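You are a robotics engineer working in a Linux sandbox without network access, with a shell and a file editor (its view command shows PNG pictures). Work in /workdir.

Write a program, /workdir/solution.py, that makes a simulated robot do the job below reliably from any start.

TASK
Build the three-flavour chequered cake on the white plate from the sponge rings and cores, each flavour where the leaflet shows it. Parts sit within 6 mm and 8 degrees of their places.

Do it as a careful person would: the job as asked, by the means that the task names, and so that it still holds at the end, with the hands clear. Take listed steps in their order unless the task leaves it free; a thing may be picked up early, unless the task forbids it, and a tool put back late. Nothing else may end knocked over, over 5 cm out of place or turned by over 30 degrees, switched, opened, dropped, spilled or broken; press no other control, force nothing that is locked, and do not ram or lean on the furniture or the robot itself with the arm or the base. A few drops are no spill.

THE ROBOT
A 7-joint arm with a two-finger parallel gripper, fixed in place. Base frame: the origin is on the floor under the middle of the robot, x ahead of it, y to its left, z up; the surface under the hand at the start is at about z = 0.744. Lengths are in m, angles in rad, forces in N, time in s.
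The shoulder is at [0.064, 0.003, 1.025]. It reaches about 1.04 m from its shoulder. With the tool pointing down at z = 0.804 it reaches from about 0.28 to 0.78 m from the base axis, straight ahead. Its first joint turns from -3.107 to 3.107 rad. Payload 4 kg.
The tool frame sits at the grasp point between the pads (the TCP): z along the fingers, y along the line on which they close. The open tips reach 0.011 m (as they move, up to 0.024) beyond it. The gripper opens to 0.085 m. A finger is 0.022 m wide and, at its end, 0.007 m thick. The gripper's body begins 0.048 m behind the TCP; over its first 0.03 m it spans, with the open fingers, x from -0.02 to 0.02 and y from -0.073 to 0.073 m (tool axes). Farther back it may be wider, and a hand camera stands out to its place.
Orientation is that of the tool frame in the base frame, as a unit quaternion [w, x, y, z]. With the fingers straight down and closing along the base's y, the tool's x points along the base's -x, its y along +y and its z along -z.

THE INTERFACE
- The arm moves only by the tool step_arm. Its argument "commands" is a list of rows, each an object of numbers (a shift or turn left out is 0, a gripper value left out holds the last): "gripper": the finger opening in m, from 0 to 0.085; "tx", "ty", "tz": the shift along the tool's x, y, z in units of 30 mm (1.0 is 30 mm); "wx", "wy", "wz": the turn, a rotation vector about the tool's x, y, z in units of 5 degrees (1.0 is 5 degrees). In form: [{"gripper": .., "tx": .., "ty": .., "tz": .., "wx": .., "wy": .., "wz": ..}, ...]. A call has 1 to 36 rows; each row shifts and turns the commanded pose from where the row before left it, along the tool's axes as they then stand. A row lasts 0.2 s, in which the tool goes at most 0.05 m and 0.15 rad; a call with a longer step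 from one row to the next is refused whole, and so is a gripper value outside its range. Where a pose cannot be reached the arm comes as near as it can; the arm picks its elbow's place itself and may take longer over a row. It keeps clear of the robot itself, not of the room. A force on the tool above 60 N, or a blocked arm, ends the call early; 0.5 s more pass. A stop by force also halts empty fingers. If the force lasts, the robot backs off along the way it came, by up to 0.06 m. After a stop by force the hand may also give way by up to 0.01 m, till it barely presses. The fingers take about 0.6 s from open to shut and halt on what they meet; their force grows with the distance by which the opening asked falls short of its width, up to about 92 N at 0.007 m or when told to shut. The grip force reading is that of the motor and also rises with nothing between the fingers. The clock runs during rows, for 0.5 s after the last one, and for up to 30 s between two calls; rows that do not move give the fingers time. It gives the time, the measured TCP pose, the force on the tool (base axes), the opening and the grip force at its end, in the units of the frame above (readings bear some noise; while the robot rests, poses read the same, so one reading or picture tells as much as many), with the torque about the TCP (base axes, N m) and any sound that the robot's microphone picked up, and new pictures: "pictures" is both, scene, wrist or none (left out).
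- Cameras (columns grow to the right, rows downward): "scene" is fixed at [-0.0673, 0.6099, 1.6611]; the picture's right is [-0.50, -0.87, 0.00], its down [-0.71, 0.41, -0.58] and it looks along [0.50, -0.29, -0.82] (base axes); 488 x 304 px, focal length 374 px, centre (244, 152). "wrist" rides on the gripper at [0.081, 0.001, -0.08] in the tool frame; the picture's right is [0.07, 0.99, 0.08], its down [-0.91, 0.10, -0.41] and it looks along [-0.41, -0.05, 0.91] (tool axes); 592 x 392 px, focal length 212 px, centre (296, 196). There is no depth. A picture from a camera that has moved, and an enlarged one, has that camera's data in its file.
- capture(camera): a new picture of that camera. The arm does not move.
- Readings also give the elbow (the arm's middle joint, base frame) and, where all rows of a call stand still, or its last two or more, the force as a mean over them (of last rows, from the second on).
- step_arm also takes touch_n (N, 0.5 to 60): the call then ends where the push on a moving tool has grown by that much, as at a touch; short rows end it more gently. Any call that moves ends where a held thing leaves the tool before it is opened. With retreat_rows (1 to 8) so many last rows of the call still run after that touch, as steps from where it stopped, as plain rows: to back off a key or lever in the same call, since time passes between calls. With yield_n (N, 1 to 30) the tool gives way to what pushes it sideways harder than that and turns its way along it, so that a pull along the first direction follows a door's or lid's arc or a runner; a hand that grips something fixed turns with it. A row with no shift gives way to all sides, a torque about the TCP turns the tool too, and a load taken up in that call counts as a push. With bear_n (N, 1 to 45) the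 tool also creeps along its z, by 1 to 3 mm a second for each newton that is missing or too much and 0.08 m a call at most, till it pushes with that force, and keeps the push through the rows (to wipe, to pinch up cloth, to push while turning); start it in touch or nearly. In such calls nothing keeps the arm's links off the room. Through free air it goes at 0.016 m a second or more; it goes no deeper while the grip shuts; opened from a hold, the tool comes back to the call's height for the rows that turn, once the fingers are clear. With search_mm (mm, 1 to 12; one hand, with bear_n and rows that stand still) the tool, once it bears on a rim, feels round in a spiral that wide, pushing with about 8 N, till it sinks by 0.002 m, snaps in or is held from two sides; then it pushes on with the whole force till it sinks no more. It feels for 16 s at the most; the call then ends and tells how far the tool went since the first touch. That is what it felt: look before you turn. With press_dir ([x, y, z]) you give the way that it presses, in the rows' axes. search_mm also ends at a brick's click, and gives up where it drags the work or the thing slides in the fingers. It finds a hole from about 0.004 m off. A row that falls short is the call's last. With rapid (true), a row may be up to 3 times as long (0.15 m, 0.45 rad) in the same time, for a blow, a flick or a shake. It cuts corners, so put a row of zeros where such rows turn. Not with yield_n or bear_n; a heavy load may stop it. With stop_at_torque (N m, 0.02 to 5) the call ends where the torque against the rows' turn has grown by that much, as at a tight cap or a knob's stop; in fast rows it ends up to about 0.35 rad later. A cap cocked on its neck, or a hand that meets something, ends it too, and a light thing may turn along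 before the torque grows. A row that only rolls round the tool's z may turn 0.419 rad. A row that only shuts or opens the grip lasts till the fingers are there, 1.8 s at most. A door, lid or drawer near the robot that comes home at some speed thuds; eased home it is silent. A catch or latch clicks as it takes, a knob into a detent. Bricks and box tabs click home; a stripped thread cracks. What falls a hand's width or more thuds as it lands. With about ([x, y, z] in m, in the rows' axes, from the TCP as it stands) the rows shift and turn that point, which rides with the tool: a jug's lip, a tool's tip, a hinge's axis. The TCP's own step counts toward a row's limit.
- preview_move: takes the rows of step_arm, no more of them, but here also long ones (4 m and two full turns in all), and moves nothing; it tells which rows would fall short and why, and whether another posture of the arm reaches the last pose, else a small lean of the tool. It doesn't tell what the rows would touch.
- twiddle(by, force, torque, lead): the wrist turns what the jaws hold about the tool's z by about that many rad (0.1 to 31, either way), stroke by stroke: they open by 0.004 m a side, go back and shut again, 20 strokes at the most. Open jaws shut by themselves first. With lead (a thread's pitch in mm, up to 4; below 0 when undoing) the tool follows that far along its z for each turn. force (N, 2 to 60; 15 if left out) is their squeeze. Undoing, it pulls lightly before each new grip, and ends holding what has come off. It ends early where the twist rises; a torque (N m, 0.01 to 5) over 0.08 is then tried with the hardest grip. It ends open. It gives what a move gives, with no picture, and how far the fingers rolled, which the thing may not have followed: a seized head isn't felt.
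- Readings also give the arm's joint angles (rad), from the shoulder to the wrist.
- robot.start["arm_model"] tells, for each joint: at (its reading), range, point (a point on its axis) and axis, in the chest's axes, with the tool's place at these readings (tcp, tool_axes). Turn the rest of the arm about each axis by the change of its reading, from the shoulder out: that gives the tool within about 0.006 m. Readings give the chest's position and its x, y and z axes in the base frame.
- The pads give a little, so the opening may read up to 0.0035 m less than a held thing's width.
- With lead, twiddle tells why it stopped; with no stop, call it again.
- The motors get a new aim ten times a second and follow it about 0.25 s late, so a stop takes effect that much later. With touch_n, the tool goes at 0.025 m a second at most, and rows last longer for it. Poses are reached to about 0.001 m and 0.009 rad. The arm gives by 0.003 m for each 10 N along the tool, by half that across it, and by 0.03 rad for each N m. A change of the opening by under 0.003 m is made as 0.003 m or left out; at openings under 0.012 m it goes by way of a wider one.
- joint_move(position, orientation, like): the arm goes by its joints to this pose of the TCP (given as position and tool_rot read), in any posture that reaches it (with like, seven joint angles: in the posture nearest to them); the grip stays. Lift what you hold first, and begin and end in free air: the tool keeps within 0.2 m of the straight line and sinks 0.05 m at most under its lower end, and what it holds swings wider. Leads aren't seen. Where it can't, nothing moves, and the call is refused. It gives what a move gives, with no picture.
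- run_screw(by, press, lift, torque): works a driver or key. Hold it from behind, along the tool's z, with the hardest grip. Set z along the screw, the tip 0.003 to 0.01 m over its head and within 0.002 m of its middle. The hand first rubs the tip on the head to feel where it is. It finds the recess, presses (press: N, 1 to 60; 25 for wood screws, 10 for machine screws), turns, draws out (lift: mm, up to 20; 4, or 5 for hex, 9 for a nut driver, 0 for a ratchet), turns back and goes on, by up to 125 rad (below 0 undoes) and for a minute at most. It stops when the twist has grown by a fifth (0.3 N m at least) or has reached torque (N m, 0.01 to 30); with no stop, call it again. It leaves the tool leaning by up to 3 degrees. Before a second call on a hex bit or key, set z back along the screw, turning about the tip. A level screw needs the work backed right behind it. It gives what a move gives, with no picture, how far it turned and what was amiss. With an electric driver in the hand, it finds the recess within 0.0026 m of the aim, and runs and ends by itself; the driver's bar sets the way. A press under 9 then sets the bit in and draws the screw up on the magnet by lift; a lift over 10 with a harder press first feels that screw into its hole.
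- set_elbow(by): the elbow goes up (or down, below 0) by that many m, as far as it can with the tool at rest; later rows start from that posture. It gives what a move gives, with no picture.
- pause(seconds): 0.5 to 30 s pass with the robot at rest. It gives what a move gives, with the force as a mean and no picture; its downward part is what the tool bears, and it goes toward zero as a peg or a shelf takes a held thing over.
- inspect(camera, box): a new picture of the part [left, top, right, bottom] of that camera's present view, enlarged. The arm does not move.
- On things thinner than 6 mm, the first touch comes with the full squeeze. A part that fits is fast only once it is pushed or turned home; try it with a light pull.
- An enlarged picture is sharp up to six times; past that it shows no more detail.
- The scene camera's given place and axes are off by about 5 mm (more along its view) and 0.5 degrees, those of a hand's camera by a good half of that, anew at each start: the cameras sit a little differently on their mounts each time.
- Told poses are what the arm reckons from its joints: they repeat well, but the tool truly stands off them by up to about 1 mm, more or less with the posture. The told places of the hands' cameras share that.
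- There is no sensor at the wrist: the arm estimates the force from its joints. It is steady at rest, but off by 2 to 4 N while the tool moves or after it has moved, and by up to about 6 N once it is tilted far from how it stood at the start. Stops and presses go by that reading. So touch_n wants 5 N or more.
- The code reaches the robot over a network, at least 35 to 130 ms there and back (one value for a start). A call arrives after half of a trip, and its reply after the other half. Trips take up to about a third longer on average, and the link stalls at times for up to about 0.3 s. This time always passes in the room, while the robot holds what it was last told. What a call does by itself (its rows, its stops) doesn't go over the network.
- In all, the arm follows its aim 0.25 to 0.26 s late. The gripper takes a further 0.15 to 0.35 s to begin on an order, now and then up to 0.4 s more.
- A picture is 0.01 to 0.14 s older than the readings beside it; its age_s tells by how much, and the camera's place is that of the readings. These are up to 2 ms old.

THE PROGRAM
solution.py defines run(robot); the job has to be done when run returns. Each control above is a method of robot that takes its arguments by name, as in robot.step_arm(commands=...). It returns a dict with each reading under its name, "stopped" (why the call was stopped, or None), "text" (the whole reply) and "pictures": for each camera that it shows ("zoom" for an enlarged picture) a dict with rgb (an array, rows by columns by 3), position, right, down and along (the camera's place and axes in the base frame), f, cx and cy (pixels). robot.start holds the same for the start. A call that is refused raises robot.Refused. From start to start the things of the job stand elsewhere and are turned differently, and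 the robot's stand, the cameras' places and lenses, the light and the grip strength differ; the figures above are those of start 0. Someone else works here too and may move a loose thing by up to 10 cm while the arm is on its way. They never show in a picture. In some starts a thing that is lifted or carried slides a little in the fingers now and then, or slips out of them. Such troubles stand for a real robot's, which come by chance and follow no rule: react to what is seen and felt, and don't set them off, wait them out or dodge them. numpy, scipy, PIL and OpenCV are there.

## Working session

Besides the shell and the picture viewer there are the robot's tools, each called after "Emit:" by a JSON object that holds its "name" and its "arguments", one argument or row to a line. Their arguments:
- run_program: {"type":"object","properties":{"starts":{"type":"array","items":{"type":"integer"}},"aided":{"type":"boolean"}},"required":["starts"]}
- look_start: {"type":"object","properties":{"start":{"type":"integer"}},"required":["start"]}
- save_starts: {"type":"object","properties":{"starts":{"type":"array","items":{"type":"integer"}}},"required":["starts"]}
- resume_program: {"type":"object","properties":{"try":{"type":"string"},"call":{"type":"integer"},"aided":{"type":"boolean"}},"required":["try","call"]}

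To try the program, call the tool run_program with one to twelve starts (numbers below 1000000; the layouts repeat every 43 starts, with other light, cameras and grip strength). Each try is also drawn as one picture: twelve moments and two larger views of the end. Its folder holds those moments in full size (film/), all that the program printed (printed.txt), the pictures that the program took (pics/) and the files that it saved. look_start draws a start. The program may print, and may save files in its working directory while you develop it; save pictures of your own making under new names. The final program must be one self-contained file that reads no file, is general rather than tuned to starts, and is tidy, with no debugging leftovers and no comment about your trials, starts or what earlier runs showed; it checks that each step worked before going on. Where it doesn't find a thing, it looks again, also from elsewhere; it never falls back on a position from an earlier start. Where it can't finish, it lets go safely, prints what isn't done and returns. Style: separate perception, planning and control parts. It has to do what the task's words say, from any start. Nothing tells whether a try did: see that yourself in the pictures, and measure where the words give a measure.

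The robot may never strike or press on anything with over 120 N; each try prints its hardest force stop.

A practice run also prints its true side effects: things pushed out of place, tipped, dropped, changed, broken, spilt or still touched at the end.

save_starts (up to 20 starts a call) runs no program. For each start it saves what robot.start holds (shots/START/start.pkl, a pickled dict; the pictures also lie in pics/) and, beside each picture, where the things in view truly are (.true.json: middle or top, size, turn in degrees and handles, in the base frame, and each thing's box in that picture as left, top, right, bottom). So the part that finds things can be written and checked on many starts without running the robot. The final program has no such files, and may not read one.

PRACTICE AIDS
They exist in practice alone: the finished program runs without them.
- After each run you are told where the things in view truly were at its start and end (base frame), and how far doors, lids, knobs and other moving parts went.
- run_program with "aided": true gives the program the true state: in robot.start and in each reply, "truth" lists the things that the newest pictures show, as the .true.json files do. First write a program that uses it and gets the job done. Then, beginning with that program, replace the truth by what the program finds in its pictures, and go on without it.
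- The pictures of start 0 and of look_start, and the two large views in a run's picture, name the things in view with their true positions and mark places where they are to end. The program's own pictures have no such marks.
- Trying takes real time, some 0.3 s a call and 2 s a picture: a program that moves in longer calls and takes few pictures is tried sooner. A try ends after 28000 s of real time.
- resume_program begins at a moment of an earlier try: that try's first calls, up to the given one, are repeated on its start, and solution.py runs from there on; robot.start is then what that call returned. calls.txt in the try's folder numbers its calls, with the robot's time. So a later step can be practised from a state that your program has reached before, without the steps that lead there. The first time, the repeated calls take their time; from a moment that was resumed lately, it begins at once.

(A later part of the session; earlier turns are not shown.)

```bash
cd /workdir && cat src/c_find.py src/d_leaf.py
```

```text
# ---- Finding the plate and the parts --------------------------------------------------

WORK_AREA = np.array([[0.2, -0.8], [1.0, 0.85]])
MAP_CELL = 0.0016
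WELL_SUPPORTED = 0.5
NO_TILT = 0.001


class RoundnessMap:
    """The edges of a view, laid onto a level plane, in which circles can be looked for."""

    def __init__(self, view, z):
        xs, ys = (np.arange(low, high, MAP_CELL) for low, high in WORK_AREA.T)
        self.points = np.dstack(np.broadcast_arrays(xs[:, None], ys, z))
        pixels = view.project(self.points)
        colours = cv2.GaussianBlur(view.sample(pixels), (0, 0), 1.0) + 12
        brightness = np.linalg.norm(colours, axis=2, keepdims=True)
        hue = colours / brightness
        dx, dy = ((change - 0.65 * hue * (change * hue).sum(2, keepdims=True)) / brightness
                  for change in np.gradient(colours, axis=(0, 1)))
        tensor = np.dstack([(dx * dx - dy * dy).sum(2), (2 * dx * dy).sum(2),
                            (dx * dx + dy * dy).sum(2)])
        tensor = cv2.GaussianBlur(tensor, (0, 0), 1.0) * view.shows(pixels)[..., None]
        self.directions = tensor[..., :2] / (tensor[..., 2:] + (0.6 * CLEAR_EDGE) ** 2)

    def centres(self, radii, count):
        """The likeliest middles of concentric circles with these radii."""
        size = int(max(radii) / MAP_CELL) + 4
        x, y = np.mgrid[-size:size + 1, -size:size + 1] * MAP_CELL
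        band = sum(np.exp(-0.5 * ((np.hypot(x, y) - r) / MAP_CELL) ** 2) for r in radii if r)
        kernel = band / band.sum() * np.exp(2j * np.arctan2(y, x))
        score = (cv2.filter2D(self.directions[..., 0], -1, kernel.real)
                 + cv2.filter2D(self.directions[..., 1], -1, kernel.imag))
        peaks = (score == cv2.dilate(score, np.ones((9, 9)))) & (score > 0.12)
        return self.points[peaks][np.argsort(-score[peaks])[:count]]


def share_shown(view, body):
    return view.shows(view.project(outline(body, view.eye)[0])).mean()


def face_pixels(view, body, shares=(0.3, 0.5, 0.7)):
    """Visible pixels round the near face, at shares of the way from its inner to its outer edge."""
    frame = facing_frame(body, view.eye)
    radii = body.hole + np.array(shares) * (body.radius - body.hole)
    pixels = view.project(np.vstack([circle(body, frame, radius, 1) for radius in radii]))
    return pixels[view.shows(pixels)]


def colours_at(view, pixels):
    return view.sample(pixels[None])[0] if len(pixels) else np.zeros((0, 3))


def face_colours(views, body):
    return np.vstack([colours_at(view, face_pixels(view, body)) for view in views])


def stands_out(view, body):
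    """Whether the body's face is smooth and of another colour than what lies around it."""
    face, around = face_pixels(view, body), face_pixels(view, body, (1.4, 1.7))
    if min(len(face), len(around)) < 30:
        return False
    inside, outside = (np.median(colours_at(view, pixels), axis=0) + 12
                       for pixels in (face, around))
    grain = np.hypot(*((colours_at(view, face + step) - colours_at(view, face - step)).sum(1)
                       for step in np.eye(2)))
    ratio = np.log(inside / outside)
    contrast = np.hypot(ratio.std(), ratio.mean() / 3)
    return np.median(grain) < 0.1 * inside.sum() and contrast > 0.02


def measure(views, guess, others=(), reach=8, rise=0.01, tilt=0.3):
    """Fits a body to those of the views that show it, and notes its colour."""
    views = [view for view in views if share_shown(view, guess) > 0.25]
    if not views:
        return replace(guess, support=0.0)
    # A wide search can mistake a wall's upper edge for its lower one, so the tilt comes last.
    slid = fit(views, guess, others, (reach, 5, 3), rise, NO_TILT)
    body = fit(views, slid, others, (3, 2, 2), rise, tilt)
    if body.support < 0.75 and tilt > 0.1:
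        body = best_supported([body, fit(views, guess, others, (reach, 6, 4, 3, 2), rise, tilt)])
    colours = face_colours(views, body)
    if not len(colours):
        return replace(guess, support=0.0)
    return replace(body, axis=body.axis * np.copysign(1, body.axis[2]),
                   colour=np.median(colours, axis=0))


def steadied(body, axis):
    """The body with the expected axis, unless the measured one differs by more than noise."""
    askew = np.linalg.norm(np.cross(body.axis, axis)) * body.radius > 0.0025
    return body if askew else replace(body, axis=axis)


def best_supported(bodies):
    return max(bodies, key=lambda body: body.support, default=None)


def tipped_guesses(body):
    """The ways in which a part may lean on an edge or lie on its side."""
    tilts = {"large ring": (0.2,), "small ring": (0.35,), "core": (0.6, np.pi / 2)}[body.kind]
    return [replace(body, axis=turn(tilt * level_direction(heading)) @ UP)
            for tilt in tilts for heading in np.linspace(0, 2 * np.pi, 7, endpoint=False)]


def find_plate(view, rim_level):
    """The white plate in one view, with the scale that fits it, or None."""
    chart = RoundnessMap(view, rim_level)
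    plates = [measure([view], Body("plate", centre, scale), tilt=0.01)
              for scale in np.arange(0.88, 1.13, 0.04)
              for centre in chart.centres([SHAPES["plate"][0] * scale], 3)]
    plate = best_supported(plate for plate in plates if plate.support > WELL_SUPPORTED
                           and is_white(view, plate) and is_white(view, plate, (0.2, 0.4)))
    if plate is None:
        return None
    stretch = (rim_level - view.eye[2]) / (plate.centre[2] - view.eye[2])
    return replace(plate, centre=view.eye + stretch * (plate.centre - view.eye),
                   scale=stretch * plate.scale)


def is_white(view, plate, shares=(0.85, 0.9, 0.95)):
    """Goes by default by the rim, which stays in sight when something lies on the plate."""
    colours = colours_at(view, face_pixels(view, plate, shares))
    pale = (colours.min(1) > 0.38 * colours.max(1)) & (colours.max(1) > 100)
    return pale.sum() > 0.5 * max(len(pale), 20)


def clashes(body, other):
    """Whether a find is only another reading of a known body, or of that body's hole."""
    if body.radius > 0.8 * other.hole and np.linalg.norm(body.centre - other.centre) < 0.014:
        return True
    if abs(body.radius - other.hole) < 0.003 and level_distance(body.centre, other.centre) < 0.006:
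        return True
    frame = facing_frame(body, body.centre + body.axis)
    inside = circle(body, frame, (body.radius + body.hole) / 2, 0)
    return other.distance(inside).min() < 0.004


# Hue in degrees, saturation and the logarithm of the brightness: usual values and spreads.
FLAVOUR_LOOKS = {"cocoa": ((34, 0.8, -0.85), (6.5, 0.1, 0.28)),
                 "lemon": ((50, 0.55, -0.12), (7, 0.3, 0.16)),
                 "cherry": ((9, 0.45, -0.16), (8, 0.2, 0.18))}
WORST_MISFIT = 25.0


def flavour_misfit(colours, flavour):
    """How unlike the flavour a colour, or each of several colours, looks."""
    hsv = cv2.cvtColor(np.float32(colours).reshape(1, -1, 3) / 255, cv2.COLOR_RGB2HSV)
    hue, saturation, value = hsv.reshape(colours.shape).T
    usual, spreads = FLAVOUR_LOOKS[flavour]
    trust = np.clip(2 * saturation, 0.4, 1)  # sunlight washes the hue out
    gaps = (trust * ((hue - usual[0] + 180) % 360 - 180), saturation - usual[1],
            np.log(value + 1e-3) - usual[2])
    return sum((gap / spread) ** 2 for gap, spread in zip(gaps, spreads))


def name_parts(bodies, names):
    """Matches bodies with names, each a kind and a flavour; some may stay without a match."""
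    misfit = np.full((len(names), len(bodies)), WORST_MISFIT)
    for (i, (kind, flavour)), (j, body) in product(enumerate(names), enumerate(bodies)):
        if body.kind == kind:
            doubt = 50 * max(0.0, 0.8 - body.support)
            misfit[i, j] = min(WORST_MISFIT, flavour_misfit(body.colour, flavour) + doubt)
    return {names[i]: replace(bodies[j], flavour=names[i][1])
            for i, j in zip(*linear_sum_assignment(misfit)) if misfit[i, j] < WORST_MISFIT}


def could_be(body, names):
    return any(body.kind == kind and flavour_misfit(body.colour, flavour) < 2 * WORST_MISFIT
               for kind, flavour in names)


def shows_its_flavour(views, body):
    """Whether most of the body's face looks about as much like its flavour as like any."""
    colours = face_colours(views, body)
    least = np.min([flavour_misfit(colours, flavour) for flavour in FLAVOURS], axis=0)
    return np.mean(flavour_misfit(colours, body.flavour) < least + 3) > 0.7


def recognised(body):
    return body.support > WELL_SUPPORTED and could_be(body, [body.name])


def find_parts(views, names, top_level, scale, known, is_possible):
    """Looks for the named parts besides the known bodies, at places that `is_possible` allows.

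    A find has to show in at least two of the views. Gives the parts found, by their names.
    """
    found = []

    def is_open(body):
        return is_possible(body.centre) and not any(clashes(body, other) for other in known + found)

    def claim(bodies, least):
        for body in sorted(bodies, key=lambda b: -b.support - 0.2 * bool(b.hole)):
            if (body.support > least and is_open(body)
                    and -0.04 < body.centre[2] - top_level < 0.025
                    and sum(stands_out(view, body) for view in views) > 1):
                found.append(body)
        return name_parts(found, names)

    sightings = []
    for view in views:
        chart = RoundnessMap(view, top_level)
        for kind in sorted({kind for kind, _ in names}):
            radius, hole, height = np.array(SHAPES[kind]) * scale
            guesses = [Body(kind, centre - UP * height / 2, scale)
                       for centre in chart.centres([radius, hole], 10 if hole else 50)]
            sightings += [(view, guess, measure([view], guess)) for guess in guesses
                          if is_open(guess) and stands_out(view, guess)]
    flat = [measure(views, body, known) for *_, body in sightings if body.support > 0.4]
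    named = claim(flat, 0.7)

    missing = [name for name in names if name not in named]
    tipped = [best_supported(measure([view], lean) for lean in tipped_guesses(guess))
              for view, guess, body in sightings
              if body.support > 0.25 and is_open(guess) and could_be(body, missing)]
    tipped = sorted(filter(is_open, tipped), key=lambda body: -body.support)[:5 * len(missing)]
    tipped = [measure(views, lean, known) for body in tipped
              if body.support > WELL_SUPPORTED for lean in [body] + tipped_guesses(body)]
    return claim(flat + tipped, 0.55)


def find_again(views, part, others=()):
    """A part at or close by its known pose, or None."""
    best = measure(views, part, others)
    if best.support < 0.75:
        shifts = 0.008 * np.vstack([np.eye(3), -np.eye(3)])
        guesses = tipped_guesses(part) + [part.shifted(shift) for shift in shifts]
        other = best_supported(measure(views, guess, others, reach=12) for guess in guesses)
        if other.support > best.support + 0.08:
            best = other
    return best if recognised(best) and any(stands_out(view, best) for view in views) else None


def appears_in(view, part, others):
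    return find_edges(view, part, 3, others).support > 0.4 and stands_out(view, part)


def keeps_its_place(view, core):
    """Whether a held core lies as expected; pinched, it looks a little farther off than it is."""
    found = measure([view], core, reach=5, tilt=NO_TILT)
    sight, shift = unit(core.centre - view.eye), found.centre - core.centre
    return (recognised(found) and np.linalg.norm(np.cross(shift, sight)) < 0.002
            and -0.003 < shift @ sight < 0.006)


def looks_empty(views, ring):
    """Whether the foot of the ring's inner wall shows, which a part in its hole would hide."""
    strengths = []
    for view in views:
        edges = find_edges(view, ring, 3)
        x, y, z = (edges.points - ring.centre).T
        strengths += list(edges.weights[(z < 0) & (np.hypot(x, y) < ring.hole + 0.003)])
    return not strengths or np.percentile(strengths, 30) > 0.55


def find_at_seat(views, seat, stack):
    """The part that belongs in this seat, if it lies in it or sticks in its mouth; else None."""
    if seat.kind != "large ring" and looks_empty(views, stack[-1]):
        return None
    guesses = [seat.shifted(UP * rise) for rise in np.arange(0, 0.03, 0.006)]
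    part = best_supported(measure(views, guess, stack, tilt=NO_TILT) for guess in guesses)
    tipped = best_supported(measure(views, lean, stack, reach=12)
                            for guess in guesses[1:4] for lean in [guess] + tipped_guesses(guess))
    if tipped.support > part.support + 0.15:
        part = tipped
    is_there = (part.support > (WELL_SUPPORTED if part.hole else 0.4)
                and part.centre[2] > seat.centre[2] - part.height / 3
                and (part.support > 0.65 or shows_its_flavour(views, part)))
    return part if is_there else None


def find_slide(views, bodies):
    """How far some bodies have slid, as one, within a finger's width of their known place."""
    starts = [np.zeros(3)] + [0.008 * level_direction(heading) for heading in ROUND[::10]]
    shift, support = max((fit_stack(views, bodies, start) for start in starts),
                         key=lambda found: found[1])
    return shift * (support > 0.45)


def find_stack(views, bodies):
    """How far the plate, with what is on it, stands from its known place; None if not seen."""
    def confirmed(shift, support):
        if len(bodies) > 1:
            return support > 0.39
        return support > 0.5 and any(is_white(view, bodies[0].shifted(shift)) for view in views)

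    shift, support = fit_stack(views, bodies, np.zeros(3))
    if confirmed(shift, support):
        return shift
    top = [body for body in bodies if body.kind in ("plate", "large ring")][-1]
    chart = RoundnessMap(views[-1], top.centre[2] + top.height / 2)
    fits = [fit_stack(views, bodies, (centre - top.centre) * [1, 1, 0])
            for centre in chart.centres([top.radius, top.hole], 12)
            if level_distance(centre, top.centre) < 0.22]
    fits = [found for found in fits if confirmed(*found)
            and find_edges(views[-1], bodies[0].shifted(found[0]), 3,
                           [body.shifted(found[0]) for body in bodies[1:]]).support > 0.4]
    return max(fits, key=lambda found: found[1])[0] if fits else None


class Board(NamedTuple):
    """The work board: the middle of its top, the heading of its short side, and half its size."""
    middle: np.ndarray
    heading: float
    half: np.ndarray

    @property
    def axes(self):
        return np.array([level_direction(self.heading), level_direction(self.heading + np.pi / 2)])

    def inset(self, points):
        """How far inside the board's edges points lie, seen from above."""
        return (self.half - np.abs((points - self.middle) @ self.axes.T)).min(-1)

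    def distance(self, points):
        """The distance of points from the board and from the counter under it."""
        over = points[..., 2] - self.middle[2]
        return np.minimum(np.maximum(over, -self.inset(points) - 0.002), over + BOARD_THICKNESS)


def find_board(views, plate, bodies):
    """Finds the board's four edges, where the colourful wood meets the grey counter."""
    origin = plate.centre - UP * RIM_OVER_BOARD * plate.scale
    cell = 0.002
    depths, widths = np.arange(-0.4, 0.3, cell), np.arange(-0.56, 0.56, cell)
    grid = np.dstack(np.meshgrid(depths, widths, indexing="ij"))
    points = origin + grid @ np.eye(2, 3)
    total, count = np.zeros((2,) + points.shape[:2])
    for view in views:
        pixels = view.project(points)
        colours = cv2.GaussianBlur(view.sample(pixels), (0, 0), 1.0) + 5
        shown = view.without(bodies).shows(pixels)
        total += shown * (1 - colours.min(2) / colours.max(2))
        count += shown
    saturation = np.where(count > 0, total / np.maximum(count, 1), np.nan)

    def edge_pair(rises, places, shortest, longest):
        apart = places - places[:, None]
        possible = (apart > shortest) & (apart < longest) & (places * places[:, None] < 0)
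        score = np.where(possible, rises[:, None] - rises, -np.inf)
        first, last = np.unravel_index(np.argmax(score), score.shape)
        return score[first, last], first, last

    boards = []
    for heading in np.radians(np.arange(-28, 28.1, 0.5)):
        turned = (grid @ turn(-UP * heading)[:2, :2] - grid[0, 0]) / cell
        chart = cv2.remap(saturation, turned[..., ::-1].astype(np.float32), None, cv2.INTER_LINEAR,
                          borderValue=np.nan)
        rises = np.nansum(np.gradient(chart, axis=0)[:, np.abs(widths) < 0.36], axis=1)
        long_score, near, far = edge_pair(rises, depths, 0.25, 0.35)
        rises = np.nansum(np.gradient(chart, axis=1)[near:far], axis=0)
        short_score, right, left = edge_pair(rises, widths, 0.65, 0.86)
        low, high = grid[near, right], grid[far, left]
        middle = origin + turn(UP * heading) @ np.r_[(low + high) / 2, 0]
        boards.append((long_score + short_score, Board(middle, heading, (high - low) / 2)))
    return max(boards, key=lambda found: found[0])[1]


# ---- Reading the leaflet --------------------------------------------------------------

SHEET_WIDTH, SHEET_HEIGHT, SHEET_SLOPE = 0.42, 0.302, np.radians(61)
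SHEET_CELL = 0.002
PANEL_WIDTH, PANEL_HEIGHT = 0.1005, 0.087
PANELS_CORNER = (0.009, 0.030)
# Steps 2 to 10 each draw the part to add in full colour over the faded cake so far:
# how far under the panel's top its middle lies, its half width and its half height.
STEP_DRAWINGS = [(0.045, 0.029, 0.022), (0.041, 0.021, 0.018), (0.045, 0.012, 0.012),
                 (0.044, 0.025, 0.020), (0.040, 0.018, 0.016), (0.047, 0.012, 0.012),
                 (0.042, 0.023, 0.018), (0.038, 0.016, 0.014), (0.047, 0.012, 0.012)]
# The share of the paper's red, green and blue that each flavour's ink leaves.
INKS = {"cocoa": (0.37, 0.26, 0.09), "lemon": (0.85, 0.73, 0.29), "cherry": (0.75, 0.42, 0.32)}


class Sheet(NamedTuple):
    """The leaflet's printed face: its top left corner, and the way that it leans back."""
    corner: np.ndarray
    heading: float
    match: float = 0.0

    @property
    def axes(self):
        """Rows: to the right, down the sheet, and into it."""
        right = level_direction(self.heading - np.pi / 2)
        down = -level_direction(self.heading) * np.cos(SHEET_SLOPE) - UP * np.sin(SHEET_SLOPE)
        return np.array([right, down, np.cross(right, down)])

    @property
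    def middle(self):
        return self.points(np.array([SHEET_WIDTH, SHEET_HEIGHT]) / 2)

    def points(self, spots):
        return self.corner + spots @ self.axes[:2]

    def distance(self, points):
        """The distance of points from the sheet and from its stand behind it."""
        half = np.array([SHEET_WIDTH, SHEET_HEIGHT, 0.17]) / 2
        beyond = np.abs((points - self.corner) @ self.axes.T - half) - half
        return np.linalg.norm(np.maximum(beyond, 0), axis=-1) + np.minimum(beyond.max(-1), 0)


def panel_spot(panel, right, down):
    """The spot on the sheet that lies so far from the middle of a panel's upper edge."""
    row, column = divmod(panel, 4)
    return np.add(PANELS_CORNER, ((column + 0.5) * PANEL_WIDTH + right, row * PANEL_HEIGHT + down))


def sheet_template():
    """Where the sheet bears ink, whatever the flavours are."""
    ink = np.zeros((round(SHEET_HEIGHT / SHEET_CELL), round(SHEET_WIDTH / SHEET_CELL)), np.float32)

    def blot(spot, half_width, half_height, depth):
        size = (2 * half_width / SHEET_CELL, 2 * half_height / SHEET_CELL)
        cv2.ellipse(ink, (tuple(spot / SHEET_CELL), size, 0), depth, -1)

    for step, (down, half_width, half_height) in enumerate(STEP_DRAWINGS):
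        panel, kind = step + 1, KINDS[step % 3]
        cake = (0.062, 0.039, 0.028) if kind == "core" else (0.056, 0.026, 0.023)
        blot(panel_spot(panel, 0, cake[0]), *cake[1:], 0.45 if step else 0.0)
        blot(panel_spot(panel, 0, down), half_width, half_height, 0.85)
        if kind == "large ring":
            blot(panel_spot(panel, 0, down), 0.63 * half_width, 0.42 * half_height, 0.2)
        blot(panel_spot(panel, 0.0395, 0.009), 0.008, 0.007, 0.7)
        blot(panel_spot(panel, -0.045, 0.009), 0.004, 0.008, 0.6)
    blot(panel_spot(10, 0, 0.043), 0.035, 0.036, 0.85)
    blot(panel_spot(11, 0, 0.050), 0.028, 0.028, 0.85)
    ink[4:11, 7:107] = 0.4  # the title
    return cv2.GaussianBlur(ink, (0, 0), 1.0)


def match_sheet(view, template, middle, heading, margin):
    """The best place for the sheet in the plane through `middle`, up to `margin` to a side."""
    plane = Sheet(middle, heading)
    half_width, half_height = SHEET_WIDTH / 2 + margin, SHEET_HEIGHT / 2 + 0.02
    spots = np.dstack(np.meshgrid(np.arange(-half_width, half_width, SHEET_CELL),
                                  np.arange(-half_height, half_height, SHEET_CELL)))
    blue = cv2.GaussianBlur(view.sample(view.project(plane.points(spots)))[..., 2], (0, 0), 1.0)
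    paper = cv2.blur(cv2.morphologyEx(blue, cv2.MORPH_CLOSE, np.ones((41, 41))), (9, 9))
    scores = cv2.matchTemplate(1 - (blue + 5) / (paper + 5), template, cv2.TM_CCOEFF_NORMED)
    _, match, _, (column, row) = cv2.minMaxLoc(scores)
    return Sheet(plane.points(spots[row, column]), heading, match)


def find_sheet(view, plate, counter_level):
    """The leaflet, which stands on the counter somewhere behind the plate, or None."""
    template = sheet_template()
    middle = np.r_[plate.centre[:2] + [0.26, 0],
                   counter_level + SHEET_HEIGHT / 2 * np.sin(SHEET_SLOPE)]
    heading = 0.0
    for count, depth_step, heading_step, margin in ((6, 0.03, 0.09, 0.32), (2, 0.01, 0.035, 0.03),
                                                    (2, 0.004, 0.015, 0.02)):
        steps = range(-count, count + 1)
        sheet = max((match_sheet(view, template, middle + [i * depth_step, 0, 0],
                                 heading + j * heading_step, margin)
                     for i, j in product(steps, steps)), key=lambda found: found.match)
        middle, heading = sheet.middle, sheet.heading
    return sheet if sheet.match > 0.65 else None


def ink_misfit(shade, flavour):
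    """How unlike the flavour's ink a shade is; sunlight pales the ink once the paper is white."""
    gains = np.geomspace(0.6, 3.0, 40)
    gaps = np.minimum(np.outer(gains, INKS[flavour]), 1) - shade
    spreads = shade[0] * np.array([0.045, 0.045, 0.1])
    return np.min(((gaps / spreads) ** 2).sum(1) + (np.log(gains) / 0.3) ** 2)


def read_recipe(view, sheet):
    """The kind and flavour of each of the nine steps, or None where the colours are unclear."""
    shades = []
    for step, (down, half_width, half_height) in enumerate(STEP_DRAWINGS):
        drawing = panel_spot(step + 1, 0, down) + 0.78 * np.c_[half_width * COS, half_height * SIN]
        margin = panel_spot(step + 1, 0, 0.045) + np.c_[0.044 * COS, 0.036 * SIN]
        ink, paper = (colours_at(view, pixels[view.shows(pixels)])
                      for pixels in view.project(sheet.points(np.array([drawing, margin]))))
        if min(len(ink), len(paper)) < 0.6 * len(ROUND):
            return None
        shades.append((np.median(ink, axis=0) + 1) / (np.percentile(paper, 75, axis=0) + 1))
    orders = []
    for first in range(len(KINDS)):  # each kind of part comes once in each flavour
        (least, order), (next_least, _), *_ = sorted(
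            (sum(map(ink_misfit, shades[first::len(KINDS)], order)), order)
            for order in permutations(FLAVOURS))
        if next_least < least + 5:
            return None
        orders.append(order)
    return [name for layer in zip(*orders) for name in zip(KINDS, layer)]
```

```bash
cd /workdir && cat src/e_scene.py src/f_plan.py src/g_arm.py
```

```text
# ---- Keeping track of the things ------------------------------------------------------

SEAT_TOLERANCE = 0.004
LAYER_TOLERANCE = 0.003  # tighter, as the play of the inner parts adds to it


class Scene:
    """Where the things were last seen."""

    def __init__(self, plate):
        self.plate = plate
        self.cake = []    # the parts that sit in their places, in the recipe's order
        self.loose = {}   # the parts that lie about, by their names
        self.board = None
        self.sheet = None

    @property
    def stack(self):
        return [self.plate] + self.cake

    @property
    def top_layer(self):
        return self.cake[(len(self.cake) - 1) // len(KINDS) * len(KINDS):]

    @property
    def layer_offset(self):
        """How far the top layer lies off the plate's middle."""
        return ((self.top_layer or [self.plate])[0].centre - self.plate.centre) * [1, 1, 0]

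    @property
    def board_level(self):
        return self.plate.centre[2] - RIM_OVER_BOARD * self.plate.scale

    def bodies(self, but=None):
        return self.stack + [part for name, part in self.loose.items() if name != but]

    def obstacles(self, but=None):
        return self.bodies(but) + [thing for thing in (self.board, self.sheet) if thing]

    def seat(self, part):
        """The next part as it is to sit: over the plate's middle, or in the ring around it."""
        if part.kind != "large ring":
            return replace(part, centre=self.cake[-1].centre, axis=UP)
        if self.cake:
            z = self.cake[-len(KINDS)].centre[2] + part.height
        else:
            z = self.plate.centre[2] - RIM_OVER_PLATE_FLOOR * part.scale + part.height / 2
        return replace(part, centre=np.r_[self.plate.centre[:2], z], axis=UP)

    def is_seated(self, part):
        seat = self.seat(part)
        unevenness = max(abs(part.centre[2] - seat.centre[2]), part.tilt * part.radius)
        return (level_distance(part.centre, seat.centre) < SEAT_TOLERANCE
                and unevenness < 1.25 * SEAT_TOLERANCE)

    def is_halfway_in(self, part):
        seat = self.seat(part)
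        return (part.kind == "core" and part.tilt < 0.3
                and level_distance(part.centre, seat.centre) < SEAT_TOLERANCE
                and part.centre[2] - seat.centre[2] < 0.55 * part.height)

    def follow_stack(self, views):
        """Notes where the plate and the cake stand now; False where they are not seen."""
        shift = find_stack(views, self.stack)
        if shift is not None:
            self.plate, *self.cake = (body.shifted(shift) for body in self.stack)
        return shift is not None

    def follow_layers(self, views):
        """Measures the top layer and what is under it separately, as it can slide on its own."""
        split = len(self.stack) - len(self.top_layer)
        lower, upper = self.stack[:split], self.stack[split:]
        stack = []
        for bodies, cover in ((lower, upper), (upper, []))[:1 + bool(upper)]:
            shift = find_slide([view.without(cover) for view in views], bodies)
            stack += [body.shifted(shift) for body in bodies]
        self.plate, *self.cake = stack

    def follow_parts(self, views, names):
        """Measures these loose parts anew, and forgets those that are no longer there."""
        for name in names:
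            part = find_again(views, self.loose.pop(name), self.bodies())
            if part:
                self.loose[name] = part

    def add_parts(self, views, names, resting_level):
        """Looks for these parts on and round the board, lying at about that level."""
        def is_possible(point):
            return (level_distance(point, self.plate.centre) < 0.65
                    and (self.board is None or self.board.inset(point) > -0.25)
                    and (self.sheet is None or self.sheet.distance(point) > 0.012))

        scale = self.plate.scale
        top_level = resting_level + SHAPES["core"][2] * scale
        self.loose.update(find_parts(views, names, top_level, scale, self.bodies(), is_possible))


# ======================================================================================
# Planning
# ======================================================================================

SHOULDER = np.array([0.06, 0.0, 1.025])
WRIST_BEHIND_TCP = 0.3095
WRIST_RANGE = (0.28, 0.72)  # from the shoulder
WIDEST_TWIST = 2.4
CAMERA_ON_TOOL = np.array([0.081, 0.0, -0.08])
SHUT, PRESSING_OPENING, WIDE_OPEN = 0.002, 0.012, 0.085
FINGER_HALF_WIDTH = 0.011
HOVER = 0.02  # room under the fingertips or the held part for the last look
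LIFT = 0.05
LONGEST_SLIDE = 0.018  # how far a core may be left to slide down its hole


# ---- The arm's reach and the hand's room ----------------------------------------------

def bearing(point):
    return float(np.arctan2(point[1] - SHOULDER[1], point[0] - SHOULDER[0]))


def hand_axes(heading, pitch=0.0):
    """Fingers down and the camera toward `heading`; a pitch swings the fingers that way."""
    return turn(UP * heading) @ np.diag([1.0, -1.0, -1.0]) @ turn([0.0, pitch, 0.0])


def lean_and_twist(pose):
    """The rotation vector by which the tool leans, and its heading against the arm's bearing."""
    lean = swing(-UP, pose.axes[:, 2])
    x, y, _ = turn(-UP * bearing(pose.position)) @ turn(-lean) @ pose.axes[:, 0]
    return lean, float(np.arctan2(y, x))


def coordinates(pose):
    """Position, lean and heading: between two such sets the wrist never winds past its stop."""
    lean, twist = lean_and_twist(pose)
    return np.r_[pose.position, lean, bearing(pose.position) + twist]


def between(start, goal, shares):
    first, last = coordinates(start), coordinates(goal)
    return [Pose(c[:3], turn(c[3:6]) @ hand_axes(c[6]))
            for c in first + np.outer(shares, last - first)]


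def wrist_offset(pose):
    return pose.position - WRIST_BEHIND_TCP * pose.axes[:, 2] - SHOULDER


def within_reach(pose):
    """The nearest pose with the same axes that the arm reaches."""
    wrist = wrist_offset(pose)
    return pose.shifted(unit(wrist) * np.clip(np.linalg.norm(wrist), *WRIST_RANGE) - wrist)


def strain(poses):
    """How awkward some poses with the same axes are for the arm; infinite out of its reach."""
    lean, twist = lean_and_twist(poses[0])
    lengths = [np.linalg.norm(wrist_offset(pose)) for pose in poses]
    if (abs(twist) > WIDEST_TWIST or np.linalg.norm(lean) > 1.0
            or min(lengths) < WRIST_RANGE[0] or max(lengths) > WRIST_RANGE[1]):
        return np.inf
    return 0.15 * twist ** 2 + 0.7 * lean @ lean + 60 * max(0.0, max(lengths) - 0.66) ** 2


def cut_points(cuts):
    """Points round cuts through the hand, each given by its half length, half width and z."""
    return np.array([(i * x, j * y, z) for x, y, z in cuts for i in (-1, 0, 1) for j in (-1, 1)])


def finger_points(opening):
    pad, tip = opening / 2, tip_length(opening)
    return cut_points((FINGER_HALF_WIDTH, pad + out, tip - back)
                      for out, back in ((0, 0), (0.007, 0), (0.014, 0.012), (0.014, 0.025)))


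def hand_points(opening, held=None):
    """Points on the hand, its camera and the held part, in the tool's frame."""
    linkage = (0.02, opening / 2 + 0.031, tip_length(opening) - 0.038)
    body = [(0.02, 0.073, -0.06), (0.04, 0.04, -0.07), (0.055, 0.055, -0.18), (0.06, 0.06, -0.3)]
    camera = list(product((0.06, 0.125), (-0.08, -0.03, 0.03, 0.08), (-0.06, -0.12)))
    points = [finger_points(opening), cut_points([linkage] + body), camera]
    if held:
        points.append(circle(held, facing_frame(held, -UP), held.radius, -1)[::3])
    return np.vstack(points)


def clearance(poses, points, obstacles):
    swept = np.vstack([pose.to_base(points) for pose in poses])
    return min((thing.distance(swept).min() for thing in obstacles), default=np.inf)


def cheapest(options, obstacles):
    """The plan with the least cost and risk, and that sum; None where all of them collide.

    Each option is a cost, the poses to pass, the points that have to stay clear, and a plan.
    """
    best, least = None, np.inf
    for cost, poses, points, plan in sorted(options, key=lambda option: option[0]):
        if cost >= least:
            break
        room = clearance(poses, points, obstacles)
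        cost += (max(0.0, 0.007 - room) / 0.004) ** 2
        if room > 0.0005 and cost < least:
            best, least = plan, cost
    return best, least


def plan_route(start, goal, points, obstacles):
    """The lowest chain of poses to the goal that keeps the points clear of the obstacles."""
    wanted = min(0.015, clearance([start, goal], points, obstacles) - 0.002)
    routes = []
    for rise, back, share in product((0.0, 0.02, 0.05, 0.09), (0.0, 0.08), (0.5, 0.25, 0.0)):
        level = max(start.position[2], goal.position[2]) + rise
        route = [within_reach(via.shifted([-back, 0.0, level - via.position[2]]))
                 for via in between(start, goal, sorted({share, 1 - share}))] + [goal]
        swept = [pose for leg in zip([start] + route, route)
                 for pose in between(*leg, np.linspace(0, 1, 16))]
        routes.append((clearance(swept, points, obstacles), route))
        if routes[-1][0] >= wanted:
            break
    return max(routes, key=lambda found: found[0])[1]


# ---- Viewpoints -----------------------------------------------------------------------

HOME = Pose(np.array([0.52, 0.05, 1.15]), hand_axes(0.0, 0.3))


def viewpoint(target, distance, slant=0.0, twist=0.0, aside=0.0):
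    """The pose in which the camera sees a target over the fingers, `slant` off the vertical."""
    heading = bearing(target) + twist
    axes = hand_axes(heading, slant + 0.2)
    eye = target - distance * hand_axes(heading, slant)[:, 2] + aside * axes[:, 1]
    return within_reach(Pose(eye - axes @ CAMERA_ON_TOOL, axes))


def overviews(middle, variation):
    targets = [middle + [-0.02, y + 0.06 * variation, 0.0] for y in (0.24, -0.24, 0.0)]
    return [viewpoint(target, 0.41 - 0.08 * abs(variation), 0.15 - 0.12 * variation,
                      -0.8 * bearing(target)) for target in targets]


def calibration_views(plate):
    return [viewpoint(plate.centre - [0.04, 0.0, 0.0], 0.24, slant, twist)
            for slant, twist in ((-0.15, -1.45), (0.62, -1.45), (0.62, 1.45), (-0.15, 1.45))]


def close_views(target, distance, aside, variation):
    return [viewpoint(target, distance, 0.05, 0.5 * variation, side * aside) for side in (-1, 1)]


def lookout(hover, held):
    """The pose over a seat, drawn back where the held part would hide the seat from the camera."""
    ahead = unit(hover.axes[:, 0] * [1, 1, 0])
    sight = hover.axes @ (CAMERA_ON_TOOL - held.centre)
    return hover.shifted(-0.07 * ahead * max(0.0, 0.65 - np.arctan2(sight @ ahead, sight[2])))


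def leaflet_view(plate, variation):
    position = plate.centre + [-0.06, 0.1 * variation, 0.27 + 0.04 * abs(variation)]
    return within_reach(Pose(position, hand_axes(0.0, 1.1 - 0.2 * abs(variation))))


# ---- Grasps ---------------------------------------------------------------------------

class Grip(NamedTuple):
    """The openings with which the fingers reach for a part, hold it and let it go."""
    entry: float
    hold: float
    release: float


def grip_for(part, fingers=None):
    """Sponge dents easily, so rings hang on spread fingers and cores get the lightest pinch.

    `fingers` is the direction in which they point, where that is known.
    """
    if not part.hole:
        hold = 2 * part.radius - 0.0014
        return Grip(hold + 0.012, hold, hold + 0.008)
    thickness = 0.0197 if part.kind == "large ring" else 0.0166
    if part.kind == "small ring" and fingers is not None:  # aslant they need more room
        thickness += 0.005 * np.linalg.norm(np.cross(fingers, part.axis))
    hold = 2 * np.sqrt(part.hole ** 2 - FINGER_HALF_WIDTH ** 2) - thickness
    return Grip(max(hold - 0.018, SHUT), hold, hold - 0.012)


class Stroke(NamedTuple):
    """A straight move from a pose in free air to the one where the fingers do their work."""
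    hover: Pose
    end: Pose


def grasp_stroke(part, axes):
    """Brings the fingers, with these axes, over the face that is turned to them."""
    fingers = axes[:, 2]
    outward = -part.axis * np.sign(part.axis @ fingers)
    pitch = angle(outward, -fingers)
    depth = 0.66 * part.height - 0.008 * np.sin(pitch) if part.hole else 0.009
    middle = part.centre + outward * (part.height - depth) / 2
    beyond_middle = min(depth / 2 / np.cos(pitch), 0.009)
    end = Pose(middle + fingers * (beyond_middle - tip_length(grip_for(part).hold)), axes)
    way_out = outward if part.hole else -fingers
    return Stroke(end.shifted(way_out * (depth + HOVER + 0.02 * np.sin(pitch))), end)


def plan_placing(held, seat, in_cake, obstacles):
    """The stroke that sets the held part on a seat, or None, and its cost."""
    grip, half = grip_for(held), held.height / 2
    # To spare the arm a flat posture, a part may be set on the board aslant; it then tips level.
    slant = 0.0 if in_cake else max(0.0, held.tilt - 0.8)
    levelled = turn(unit(swing(held.axis, -UP)) * (held.tilt - slant))
    lowest_tip = -((finger_points(grip.release) - held.centre) @ levelled[2]).max()
    lowest_edge = -half * np.cos(slant) - held.radius * np.sin(slant)
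    # Fingers round a core have to stop over the ring; the core slides the rest of the way.
    barrier = half if in_cake and not held.hole else -half
    drop = max(0.0015 - half - lowest_edge, 0.0025 + barrier - lowest_tip)
    if drop > LONGEST_SLIDE:
        return None, np.inf
    options, points = [], hand_points(grip.hold)
    for twist in np.radians(np.arange(-135, 136, 15)):
        axes = hand_axes(bearing(seat.centre) + twist) @ levelled
        seated = Pose(seat.centre - axes @ held.centre, axes)
        stroke = Stroke(seated.shifted(UP * (held.height + HOVER)), seated.shifted(UP * drop))
        options.append((strain(stroke), [stroke.end.shifted(UP * 0.006)], points, stroke))
    return cheapest(options, obstacles)


def plan_grasp(part, seat, obstacles, failed):
    """The tool's axes for a grasp that also suits the seat, unlike the failed ones; or None."""
    steepest, per_pitch = (45, 6.0) if part.hole else (80, 2.0)
    options, points = [], hand_points(grip_for(part).entry)
    for pitch in np.radians(np.arange(-steepest, steepest + 1, 5)):
        held = seat.carried(grasp_stroke(seat, hand_axes(0.0, pitch)).end.inverse())
        # Where this hold doesn't reach the seat, the part has to be set down and taken anew.
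        onward = min(plan_placing(held, seat, True, obstacles)[1], 6.0)
        for side, spin in product((1, -1), np.radians(np.arange(0, 360, 10))):
            axes = turn(swing(UP, side * part.axis)) @ hand_axes(bearing(part.centre) + spin, pitch)
            if axes[2, 2] > -0.5:
                continue
            stroke = grasp_stroke(part, axes)
            cost = (strain([*stroke, stroke.end.shifted(UP * LIFT)]) + onward
                    + per_pitch * pitch ** 2 + axes[2, 1] ** 2
                    + sum(np.exp(2 * (np.trace(axes.T @ other) - 3)) for other in failed))
            options.append((cost, stroke, points, axes))
    return cheapest(options, obstacles)[0]


def plan_press(seat):
    """The stroke with which the fingertips ease a core down into its seat."""
    strokes = []
    for pitch in np.radians(np.arange(0, 40, 5)):
        axes = hand_axes(bearing(seat.centre), pitch)
        tip_edge = axes @ [-FINGER_HALF_WIDTH * np.sign(pitch), 0.0, tip_length(PRESSING_OPENING)]
        end = Pose(seat.centre + UP * (seat.height / 2 + 0.001) - tip_edge, axes)
        strokes.append(Stroke(end.shifted(UP * (seat.height + HOVER)), end))
    return min(strokes, key=strain)


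def plan_nudge(layer, offset, obstacles):
    """The stroke with which the fingertips push a layer back by its offset, or None.

    They push from within where the layer has an open hole, and otherwise from outside.
    """
    outward, outer, inner = unit(offset), layer[0], layer[-1]
    ways = [(inner, inner.centre, 0.0),
            (outer, outer.centre + outward * (outer.radius + 0.02), 5.0)]
    leans = np.radians(np.arange(0, 45, 5))
    options, points = [], hand_points(SHUT)
    for (ring, start, cost), lean, side in product(ways, leans, (1, -1)):
        axes = (turn(lean * level_direction(bearing(ring.centre) - np.pi / 2))
                @ hand_axes(np.arctan2(side * outward[1], side * outward[0])))
        apart = Pose(start - axes[:, 2] * tip_length(SHUT), axes)
        gap = next(gap for gap in np.arange(0, ring.radius, 0.0005)
                   if clearance([apart.shifted(-gap * outward)], finger_points(SHUT), [ring]) < 0)
        stroke = Stroke(apart, apart.shifted(-gap * outward - offset))
        options.append((cost + strain(stroke), [apart], points, stroke))
    return cheapest(options, obstacles)[0]


def free_seats(part, board, bodies):
    """Places on the board where a part can be set down, the roomiest first."""
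    steps = [np.arange(-half, half, 0.015) for half in board.half]
    points = board.middle + np.array(list(product(*steps))) @ board.axes
    room = np.min([np.linalg.norm((points - body.centre)[:, :2], axis=1) - body.radius - part.radius
                   for body in bodies] + [board.inset(points) - 0.02], axis=0)
    stretch = np.abs(np.linalg.norm((points - SHOULDER)[:, :2], axis=1) - 0.58)
    order = np.argsort(0.1 * stretch - np.minimum(room, 0.035))
    return [replace(part, centre=points[i] + UP * part.height / 2, axis=UP)
            for i in order if room[i] > 0.004]


# ======================================================================================
# Control
# ======================================================================================

ROW_TIME = 0.2
ROW_TURN = 0.13
SHIFT_UNIT, TURN_UNIT = 0.03, np.radians(5)
ELBOW_UP = [0.1, 0.3, 0.0, 1.3, 0.0, 1.2, 0.0]
TOUCH = 6.0


class Setback(Exception):
    """A step has not worked; the job goes on from a new look."""


def row(start, goal):
    """The row of step_arm that takes the tool from one pose to the next."""
    shift = (goal.position - start.position) @ start.axes / SHIFT_UNIT
    rotation = turn_vector(start.axes.T @ goal.axes) / TURN_UNIT
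    return dict(zip(("tx", "ty", "tz", "wx", "wy", "wz"), map(float, np.r_[shift, rotation])))


def eased(start, goal, speed):
    """A pose for each row of a straight move that starts and ends gently."""
    change = coordinates(goal) - coordinates(start)
    count = 1 + int(np.ceil(max(np.linalg.norm(change[:3]) / (speed * ROW_TIME),
                                (np.linalg.norm(change[3:6]) + abs(change[6])) / ROW_TURN)))
    paces = np.ones(count)
    paces[[0, -1]] = 0.5
    return between(start, goal, np.cumsum(paces) / paces.sum())


class Arm:
    """The arm with its gripper and camera."""

    def __init__(self, robot):
        self.robot = robot
        self.reading = robot.start
        self.aim = self.pose  # rows go on from the commanded pose, not from the measured one
        self.mount_error = np.zeros(6)

    @property
    def pose(self):
        rotation = Rotation.from_quat(np.roll(self.reading["tool_rot"], -1))
        return Pose(np.array(self.reading["position"], float), rotation.as_matrix())

    @property
    def opening(self):
        return self.reading["gripper_width"]

    @property
    def is_wound_up(self):
        """Whether the elbow has wandered far to one side."""
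        return abs(self.reading["joint angles"][2] - ELBOW_UP[2]) > 0.8

    def look(self):
        picture = self.robot.capture(camera="wrist")["pictures"]["wrist"]
        return View(picture, self.pose, self.opening, self.mount_error)

    def unwind(self):
        """Goes to the home pose, in a posture from which all of the board is in easy reach."""
        quaternion = np.roll(Rotation.from_matrix(HOME.axes).as_quat(), 1)
        with suppress(self.robot.Refused):
            self.reading = self.robot.joint_move(position=HOME.position.tolist(),
                                                 orientation=quaternion.tolist(), like=ELBOW_UP)
        self.aim = self.pose

    def move(self, *route, speed=0.2, opening=None, **guard):
        """Moves straight from pose to pose; raises a Setback where it doesn't get there."""
        poses = [self.aim]
        for goal in route:
            poses += eased(poses[-1], goal, speed)
        rows = [row(*pair) for pair in zip(poses, poses[1:])] + [{}]
        if opening is not None:
            rows[0]["gripper"] = float(opening)
        for first in range(0, len(rows), 36):
            self.reading = self.robot.step_arm(commands=rows[first:first + 36], **guard)
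            if self.reading["stopped"] or "out of reach" in self.reading["text"]:
                self.aim = self.pose
                raise Setback(self.reading["stopped"] or "a pose was out of reach")
        # Drawing the noted aim toward the reading lets the next move make up for a lasting error.
        self.aim, = between(poses[-1], self.pose, [0.4])

    def feel_along(self, goal, speed=0.025):
        """Moves slowly, and stops at a touch."""
        self.move(goal, speed=speed, touch_n=TOUCH)

    def set_opening(self, opening):
        """Moves the fingers, and tells whether they went all the way."""
        stopped = self.robot.step_arm(commands=[{"gripper": float(opening)}])["stopped"]
        self.reading = self.robot.pause(seconds=0.5)
        if stopped:
            self.aim = self.pose
        return not stopped

    def take_hold(self, grip):
        """The jaws can't make small steps, so a grip that is cut short starts over."""
        for _ in range(3):
            if self.set_opening(grip.hold):
                return
            self.set_opening(grip.release)
        raise Setback("the fingers get no hold")
```

```bash
cd /workdir && ls runs/036_start826957/pics | tail -32 | tr '\n' ' '; python3 - <<'E'
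import cv2, glob, numpy as np
ims=[]
for n in (210,212,218,221):
    f=glob.glob('runs/036_start826957/pics/%03d*wrist*.png'%n)+glob.glob('runs/036_start826957/pics/%03d*wrist*.jpg'%n)
    print(n,f)
    if f: ims.append(cv2.imread(f[0]))
while len(ims)<4: ims.append(ims[-1]*0)
cv2.imwrite('v/ev826.png', np.vstack([np.hstack(ims[:2]),np.hstack(ims[2:4])]))
E
```

```text
244_wrist.json 244_wrist.png 250_wrist.json 250_wrist.png 254_wrist.json 254_wrist.png 256_wrist.json 256_wrist.png 259_wrist.json 259_wrist.png 261_wrist.json 261_wrist.png 263_wrist.json 263_wrist.png 266_wrist.json 266_wrist.png 268_wrist.json 268_wrist.png 270_wrist.json 270_wrist.png 272_wrist.json 272_wrist.png 274_wrist.json 274_wrist.png 281_wrist.json 281_wrist.png 283_wrist.json 283_wrist.png 290_wrist.json 290_wrist.png 292_wrist.json 292_wrist.png 210 ['runs/036_start826957/pics/210_wrist.png']
212 ['runs/036_start826957/pics/212_wrist.png']
218 []
221 []
```

```bash
cd /workdir && ls runs/036_start826957/pics | grep png | tail -32 | tr '\n' ' '; python3 - <<'E'
import cv2, glob, numpy as np
fs=sorted(glob.glob('runs/036_start826957/pics/*wrist.png'))
i=[k for k,f in enumerate(fs) if '/212_' in f][0]
sel=fs[i-1:i+5]; print(sel)
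ims=[cv2.imread(f) for f in sel]
cv2.imwrite('v/ev826.png', np.vstack([np.hstack(ims[:3]),np.hstack(ims[3:6])]))
E
sed -n 340,420p runs/036_start826957/printed.txt | cut -c1-200
```

```text
189_wrist.png 192_wrist.png 194_wrist.png 200_wrist.png 202_wrist.png 210_wrist.png 212_wrist.png 215_wrist.png 217_wrist.png 219_wrist.png 226_wrist.png 228_wrist.png 235_wrist.png 238_wrist.png 240_wrist.png 242_wrist.png 244_wrist.png 250_wrist.png 254_wrist.png 256_wrist.png 259_wrist.png 261_wrist.png 263_wrist.png 266_wrist.png 268_wrist.png 270_wrist.png 272_wrist.png 274_wrist.png 281_wrist.png 283_wrist.png 290_wrist.png 292_wrist.png ['runs/036_start826957/pics/210_wrist.png', 'runs/036_start826957/pics/212_wrist.png', 'runs/036_start826957/pics/215_wrist.png', 'runs/036_start826957/pics/217_wrist.png', 'runs/036_start826957/pics/219_wrist.png', 'runs/036_start826957/pics/226_wrist.png']
   step_arm 1 318.1 [0.6346, 0.1243, 0.859] w 0.0141 0.1 F [1.0, -1.1, 1.1] q [ 0.2  0.8 -0.1  1.2  0.   1.1 -0. ] 
   pause 0 319.2 [0.6346, 0.1243, 0.859] w 0.0141 0.4 F [0.9, -1.1, 1.1] q [ 0.2  0.8 -0.1  1.2  0.   1.1 -0. ] 
   step_arm 5 320.7 [0.6345, 0.1243, 0.8993] w 0.0141 0.1 F [0.6, 0.5, -0.6] q [ 0.2  0.8 -0.1  1.2  0.   1.2 -0. ] 
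> check_seat []
> look_at_cake []
   step_arm 7 322.6 [0.5415, 0.2266, 0.9395] w 0.0848 0.1 F [1.6, -1.3, 0.8] q [ 0.4  0.5 -0.   1.6  0.1  0.8 -0.3] 
   pic 204
   step_arm 11 325.4 [0.5923, -0.0088, 0.9391] w 0.0848 0.0 F [1.4, 1.1, 0.4] q [-0.1  0.5 -0.1  1.6 -0.   0.8  0.3] 
   pic 206
< find_stack 0.1s [-0.6 -0.2 -0. ]
< look_at_cake 0.5s layer off [-0.8 -0.4  0. ] plate cake plate err [-0.8 -0.4  1.6] sup 0.98 tilt 1/0
< find_at_seat 1.5s small cocoa sponge ring err [-0.  -0.2  0.5] sup 0.70 tilt 0/0 off seat [0.6 0.6 0.1]
< check_seat 2.0s True
> fetch [('core', 'lemon')]
   step_arm 9 329.8 [0.5888, -0.1361, 0.9044] w 0.0848 0.0 F [0.7, -0.6, -1.0] q [-0.1  0.5  0.1  1.7 -0.1  0.7 -0.1] 
   pic 208
   step_arm 7 331.8 [0.5366, -0.2661, 0.9052] w 0.0848 0.1 F [1.0, -1.8, -0.1] q [-0.5  0.5  0.1  1.7 -0.1  0.7  0.2] 
   pic 210
< plan_grasp 0.3s lemon sponge core err [-0.7 -0.   0.4] sup 0.87 tilt 0/0 lean 0 twist 0 pitch 0
   step_arm 8 334.2 [0.6278, -0.2267, 0.8303] w 0.0568 0.1 F [0.3, -1.6, 1.5] q [-0.3  0.9  0.1  1.1 -0.1  1.1  0.1] 
   pic 212
> grasp []
   step_arm 3 335.4 [0.6275, -0.227, 0.8294] w 0.0568 0.1 F [0.2, -1.0, 1.7] q [-0.3  0.9  0.1  1.1 -0.1  1.1  0.1] 
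   step_arm 8 337.6 [0.6276, -0.2267, 0.8007] w 0.0568 0.1 F [0.3, -1.1, 1.1] q [-0.3  0.9  0.1  1.2 -0.1  1.   0.1] 
   step_arm 1 338.7 [0.6277, -0.2267, 0.8011] w 0.0451 0.9 F [0.3, -1.1, 2.0] q [-0.3  0.9  0.1  1.2 -0.1  1.   0.1] 
   pause 0 339.7 [0.6277, -0.2267, 0.8011] w 0.0451 1.1 F [0.4, -1.0, 2.1] q [-0.3  0.9  0.1  1.2 -0.1  1.   0.1] 
   step_arm 6 341.5 [0.6275, -0.2266, 0.8508] w 0.0451 0.6 F [0.4, -1.9, 0.2] q [-0.3  0.9  0.1  1.1 -0.1  1.1  0.1] 
   pic 218
> check_hold []
< keeps_its_place 0.0s False
!! the lemon core is not in the fingers
Looking again: the lemon core is not in the fingers.
> back_off []
   step_arm 7 343.7 [0.6277, -0.2267, 0.901] w 0.0451 0.1 F [-0.5, -1.5, -1.1] q [-0.3  0.8  0.1  1.1 -0.1  1.3  0.1] 
> fetch [('core', 'lemon')]
   step_arm 7 345.6 [0.5661, -0.1481, 0.9048] w 0.0848 0.0 F [-0.1, -1.5, 0.2] q [-0.3  0.5  0.   1.7 -0.1  0.7  0.2] 
   pic 221
   step_arm 7 347.6 [0.5486, -0.2877, 0.9046] w 0.0848 0.0 F [2.5, 0.0, -0.2] q [-0.6  0.6 -0.   1.6 -0.1  0.8  0.5] 
   pic 223
!! the lemon core is not where it was
Looking again: the lemon core is not where it was.
> back_off []
   step_arm 7 350.5 [0.5488, -0.2876, 0.9551] w 0.0848 0.0 F [0.1, -1.2, -0.7] q [-0.6  0.5 -0.   1.5 -0.1  0.9  0.5] 
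> search [('core', 'lemon')]
> check_seat []
> look_at_cake []
   step_arm 11 353.2 [0.5604, 0.0073, 0.9399] w 0.0848 0.1 F [1.4, -2.2, -1.5] q [-0.   0.4 -0.   1.8  0.   0.7 -0.1] 
   pic 226
   step_arm 9 355.6 [0.5689, 0.2462, 0.9399] w 0.0848 0.1 F [0.2, -1.1, 0.9] q [ 0.5  0.6  0.   1.5  0.2  0.9 -0.6] 
   pic 228
< find_stack 0.1s [ 0.  -0.2  0. ]
< look_at_cake 0.6s layer off [-0.7 -0.7  0. ] plate cake plate err [-0.9 -0.3  1.6] sup 0.98 tilt 1/0
< find_at_seat 0.0s None
< check_seat 0.6s False
> look_over_board []
   step_arm 8 358.3 [0.4481, 0.3352, 1.0191] w 0.0848 0.2 F [0.4, 0.1, -0.4] q [ 0.9  0.3 -0.   1.7  0.4  0.9 -0.9] 
   pic 230
   step_arm 15 361.9 [0.4461, -0.1243, 1.0178] w 0.0848 0.1 F [0.4, -0.6, 1.4] q [ 0.1  0.   0.6  2.  -0.2  0.7  0.5] 
   pic 232
   step_arm 9 364.3 [0.4479, 0.1059, 1.0185] w 0.0848 0.0 F [0.9, -1.7, 1.1] q [ 0.5  0.   0.1  2.   0.2  0.7 -0.4] 
   pic 234
< find_stack 0.1s [-0.2 -0.  -0. ]
< look_over_board 2.3s cake plate err [-1.1 -0.3  1.6] sup 0.98 tilt 1/0
  large cocoa sponge ring err [-0.   0.4  0.5] sup 0.70 tilt 0/0
  small lemon sponge ring err [-0.8  0.   0.9] sup 0.78 tilt 0/0
  cherry sponge core err [-0.8  1.   0.9] sup 0.70 tilt 0/0
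  large lemon sponge ring err [-1.4 -0.4 -0.2] sup 0.74 tilt 0/0
  small cherry sponge ring err [-0.1 -0.1  0.2] sup 0.66 tilt 0/0
  cocoa sponge core err [-0.1 -1.1  0.2] sup 0.55 tilt 0/0
  large cherry sponge ring err [-0.8 -1.1  0.4] sup 0.69 tilt 0/0
  small cocoa sponge ring err [-0.2 -0.5  0.5] sup 0.70 tilt 0/0
  lemon sponge core err [-0.9 -0.2 -0.5] sup 0.83 tilt 1/0
> fetch [('core', 'lemon')]
   step_arm 12 369.6 [0.5942, -0.1127, 0.9044] w 0.0848 0.0 F [1.4, -0.9, -0.3] q [ 0.1  0.6  0.4  1.6 -0.1  0.7 -0.3] 
   pic 236
   step_arm 7 371.6 [0.513, -0.2269, 0.9042] w 0.0848 0.1 F [1.0, 1.3, 0.3] q [-0.2  0.5  0.3  1.8 -0.2  0.7  0. ] 
   pic 238
< plan_grasp 0.3s lemon sponge core err [-0.8  0.1 -0.7] sup 0.85 tilt 0/0 lean 0 twist 70 pitch 0
   step_arm 17 375.8 [0.6105, -0.2094, 0.8288] w 0.0568 0.1 F [0.0, -0.6, 0.7] q [-0.4  0.9 -0.1  1.2  0.1  1.   1.2] 
   pic 240
> grasp []
```

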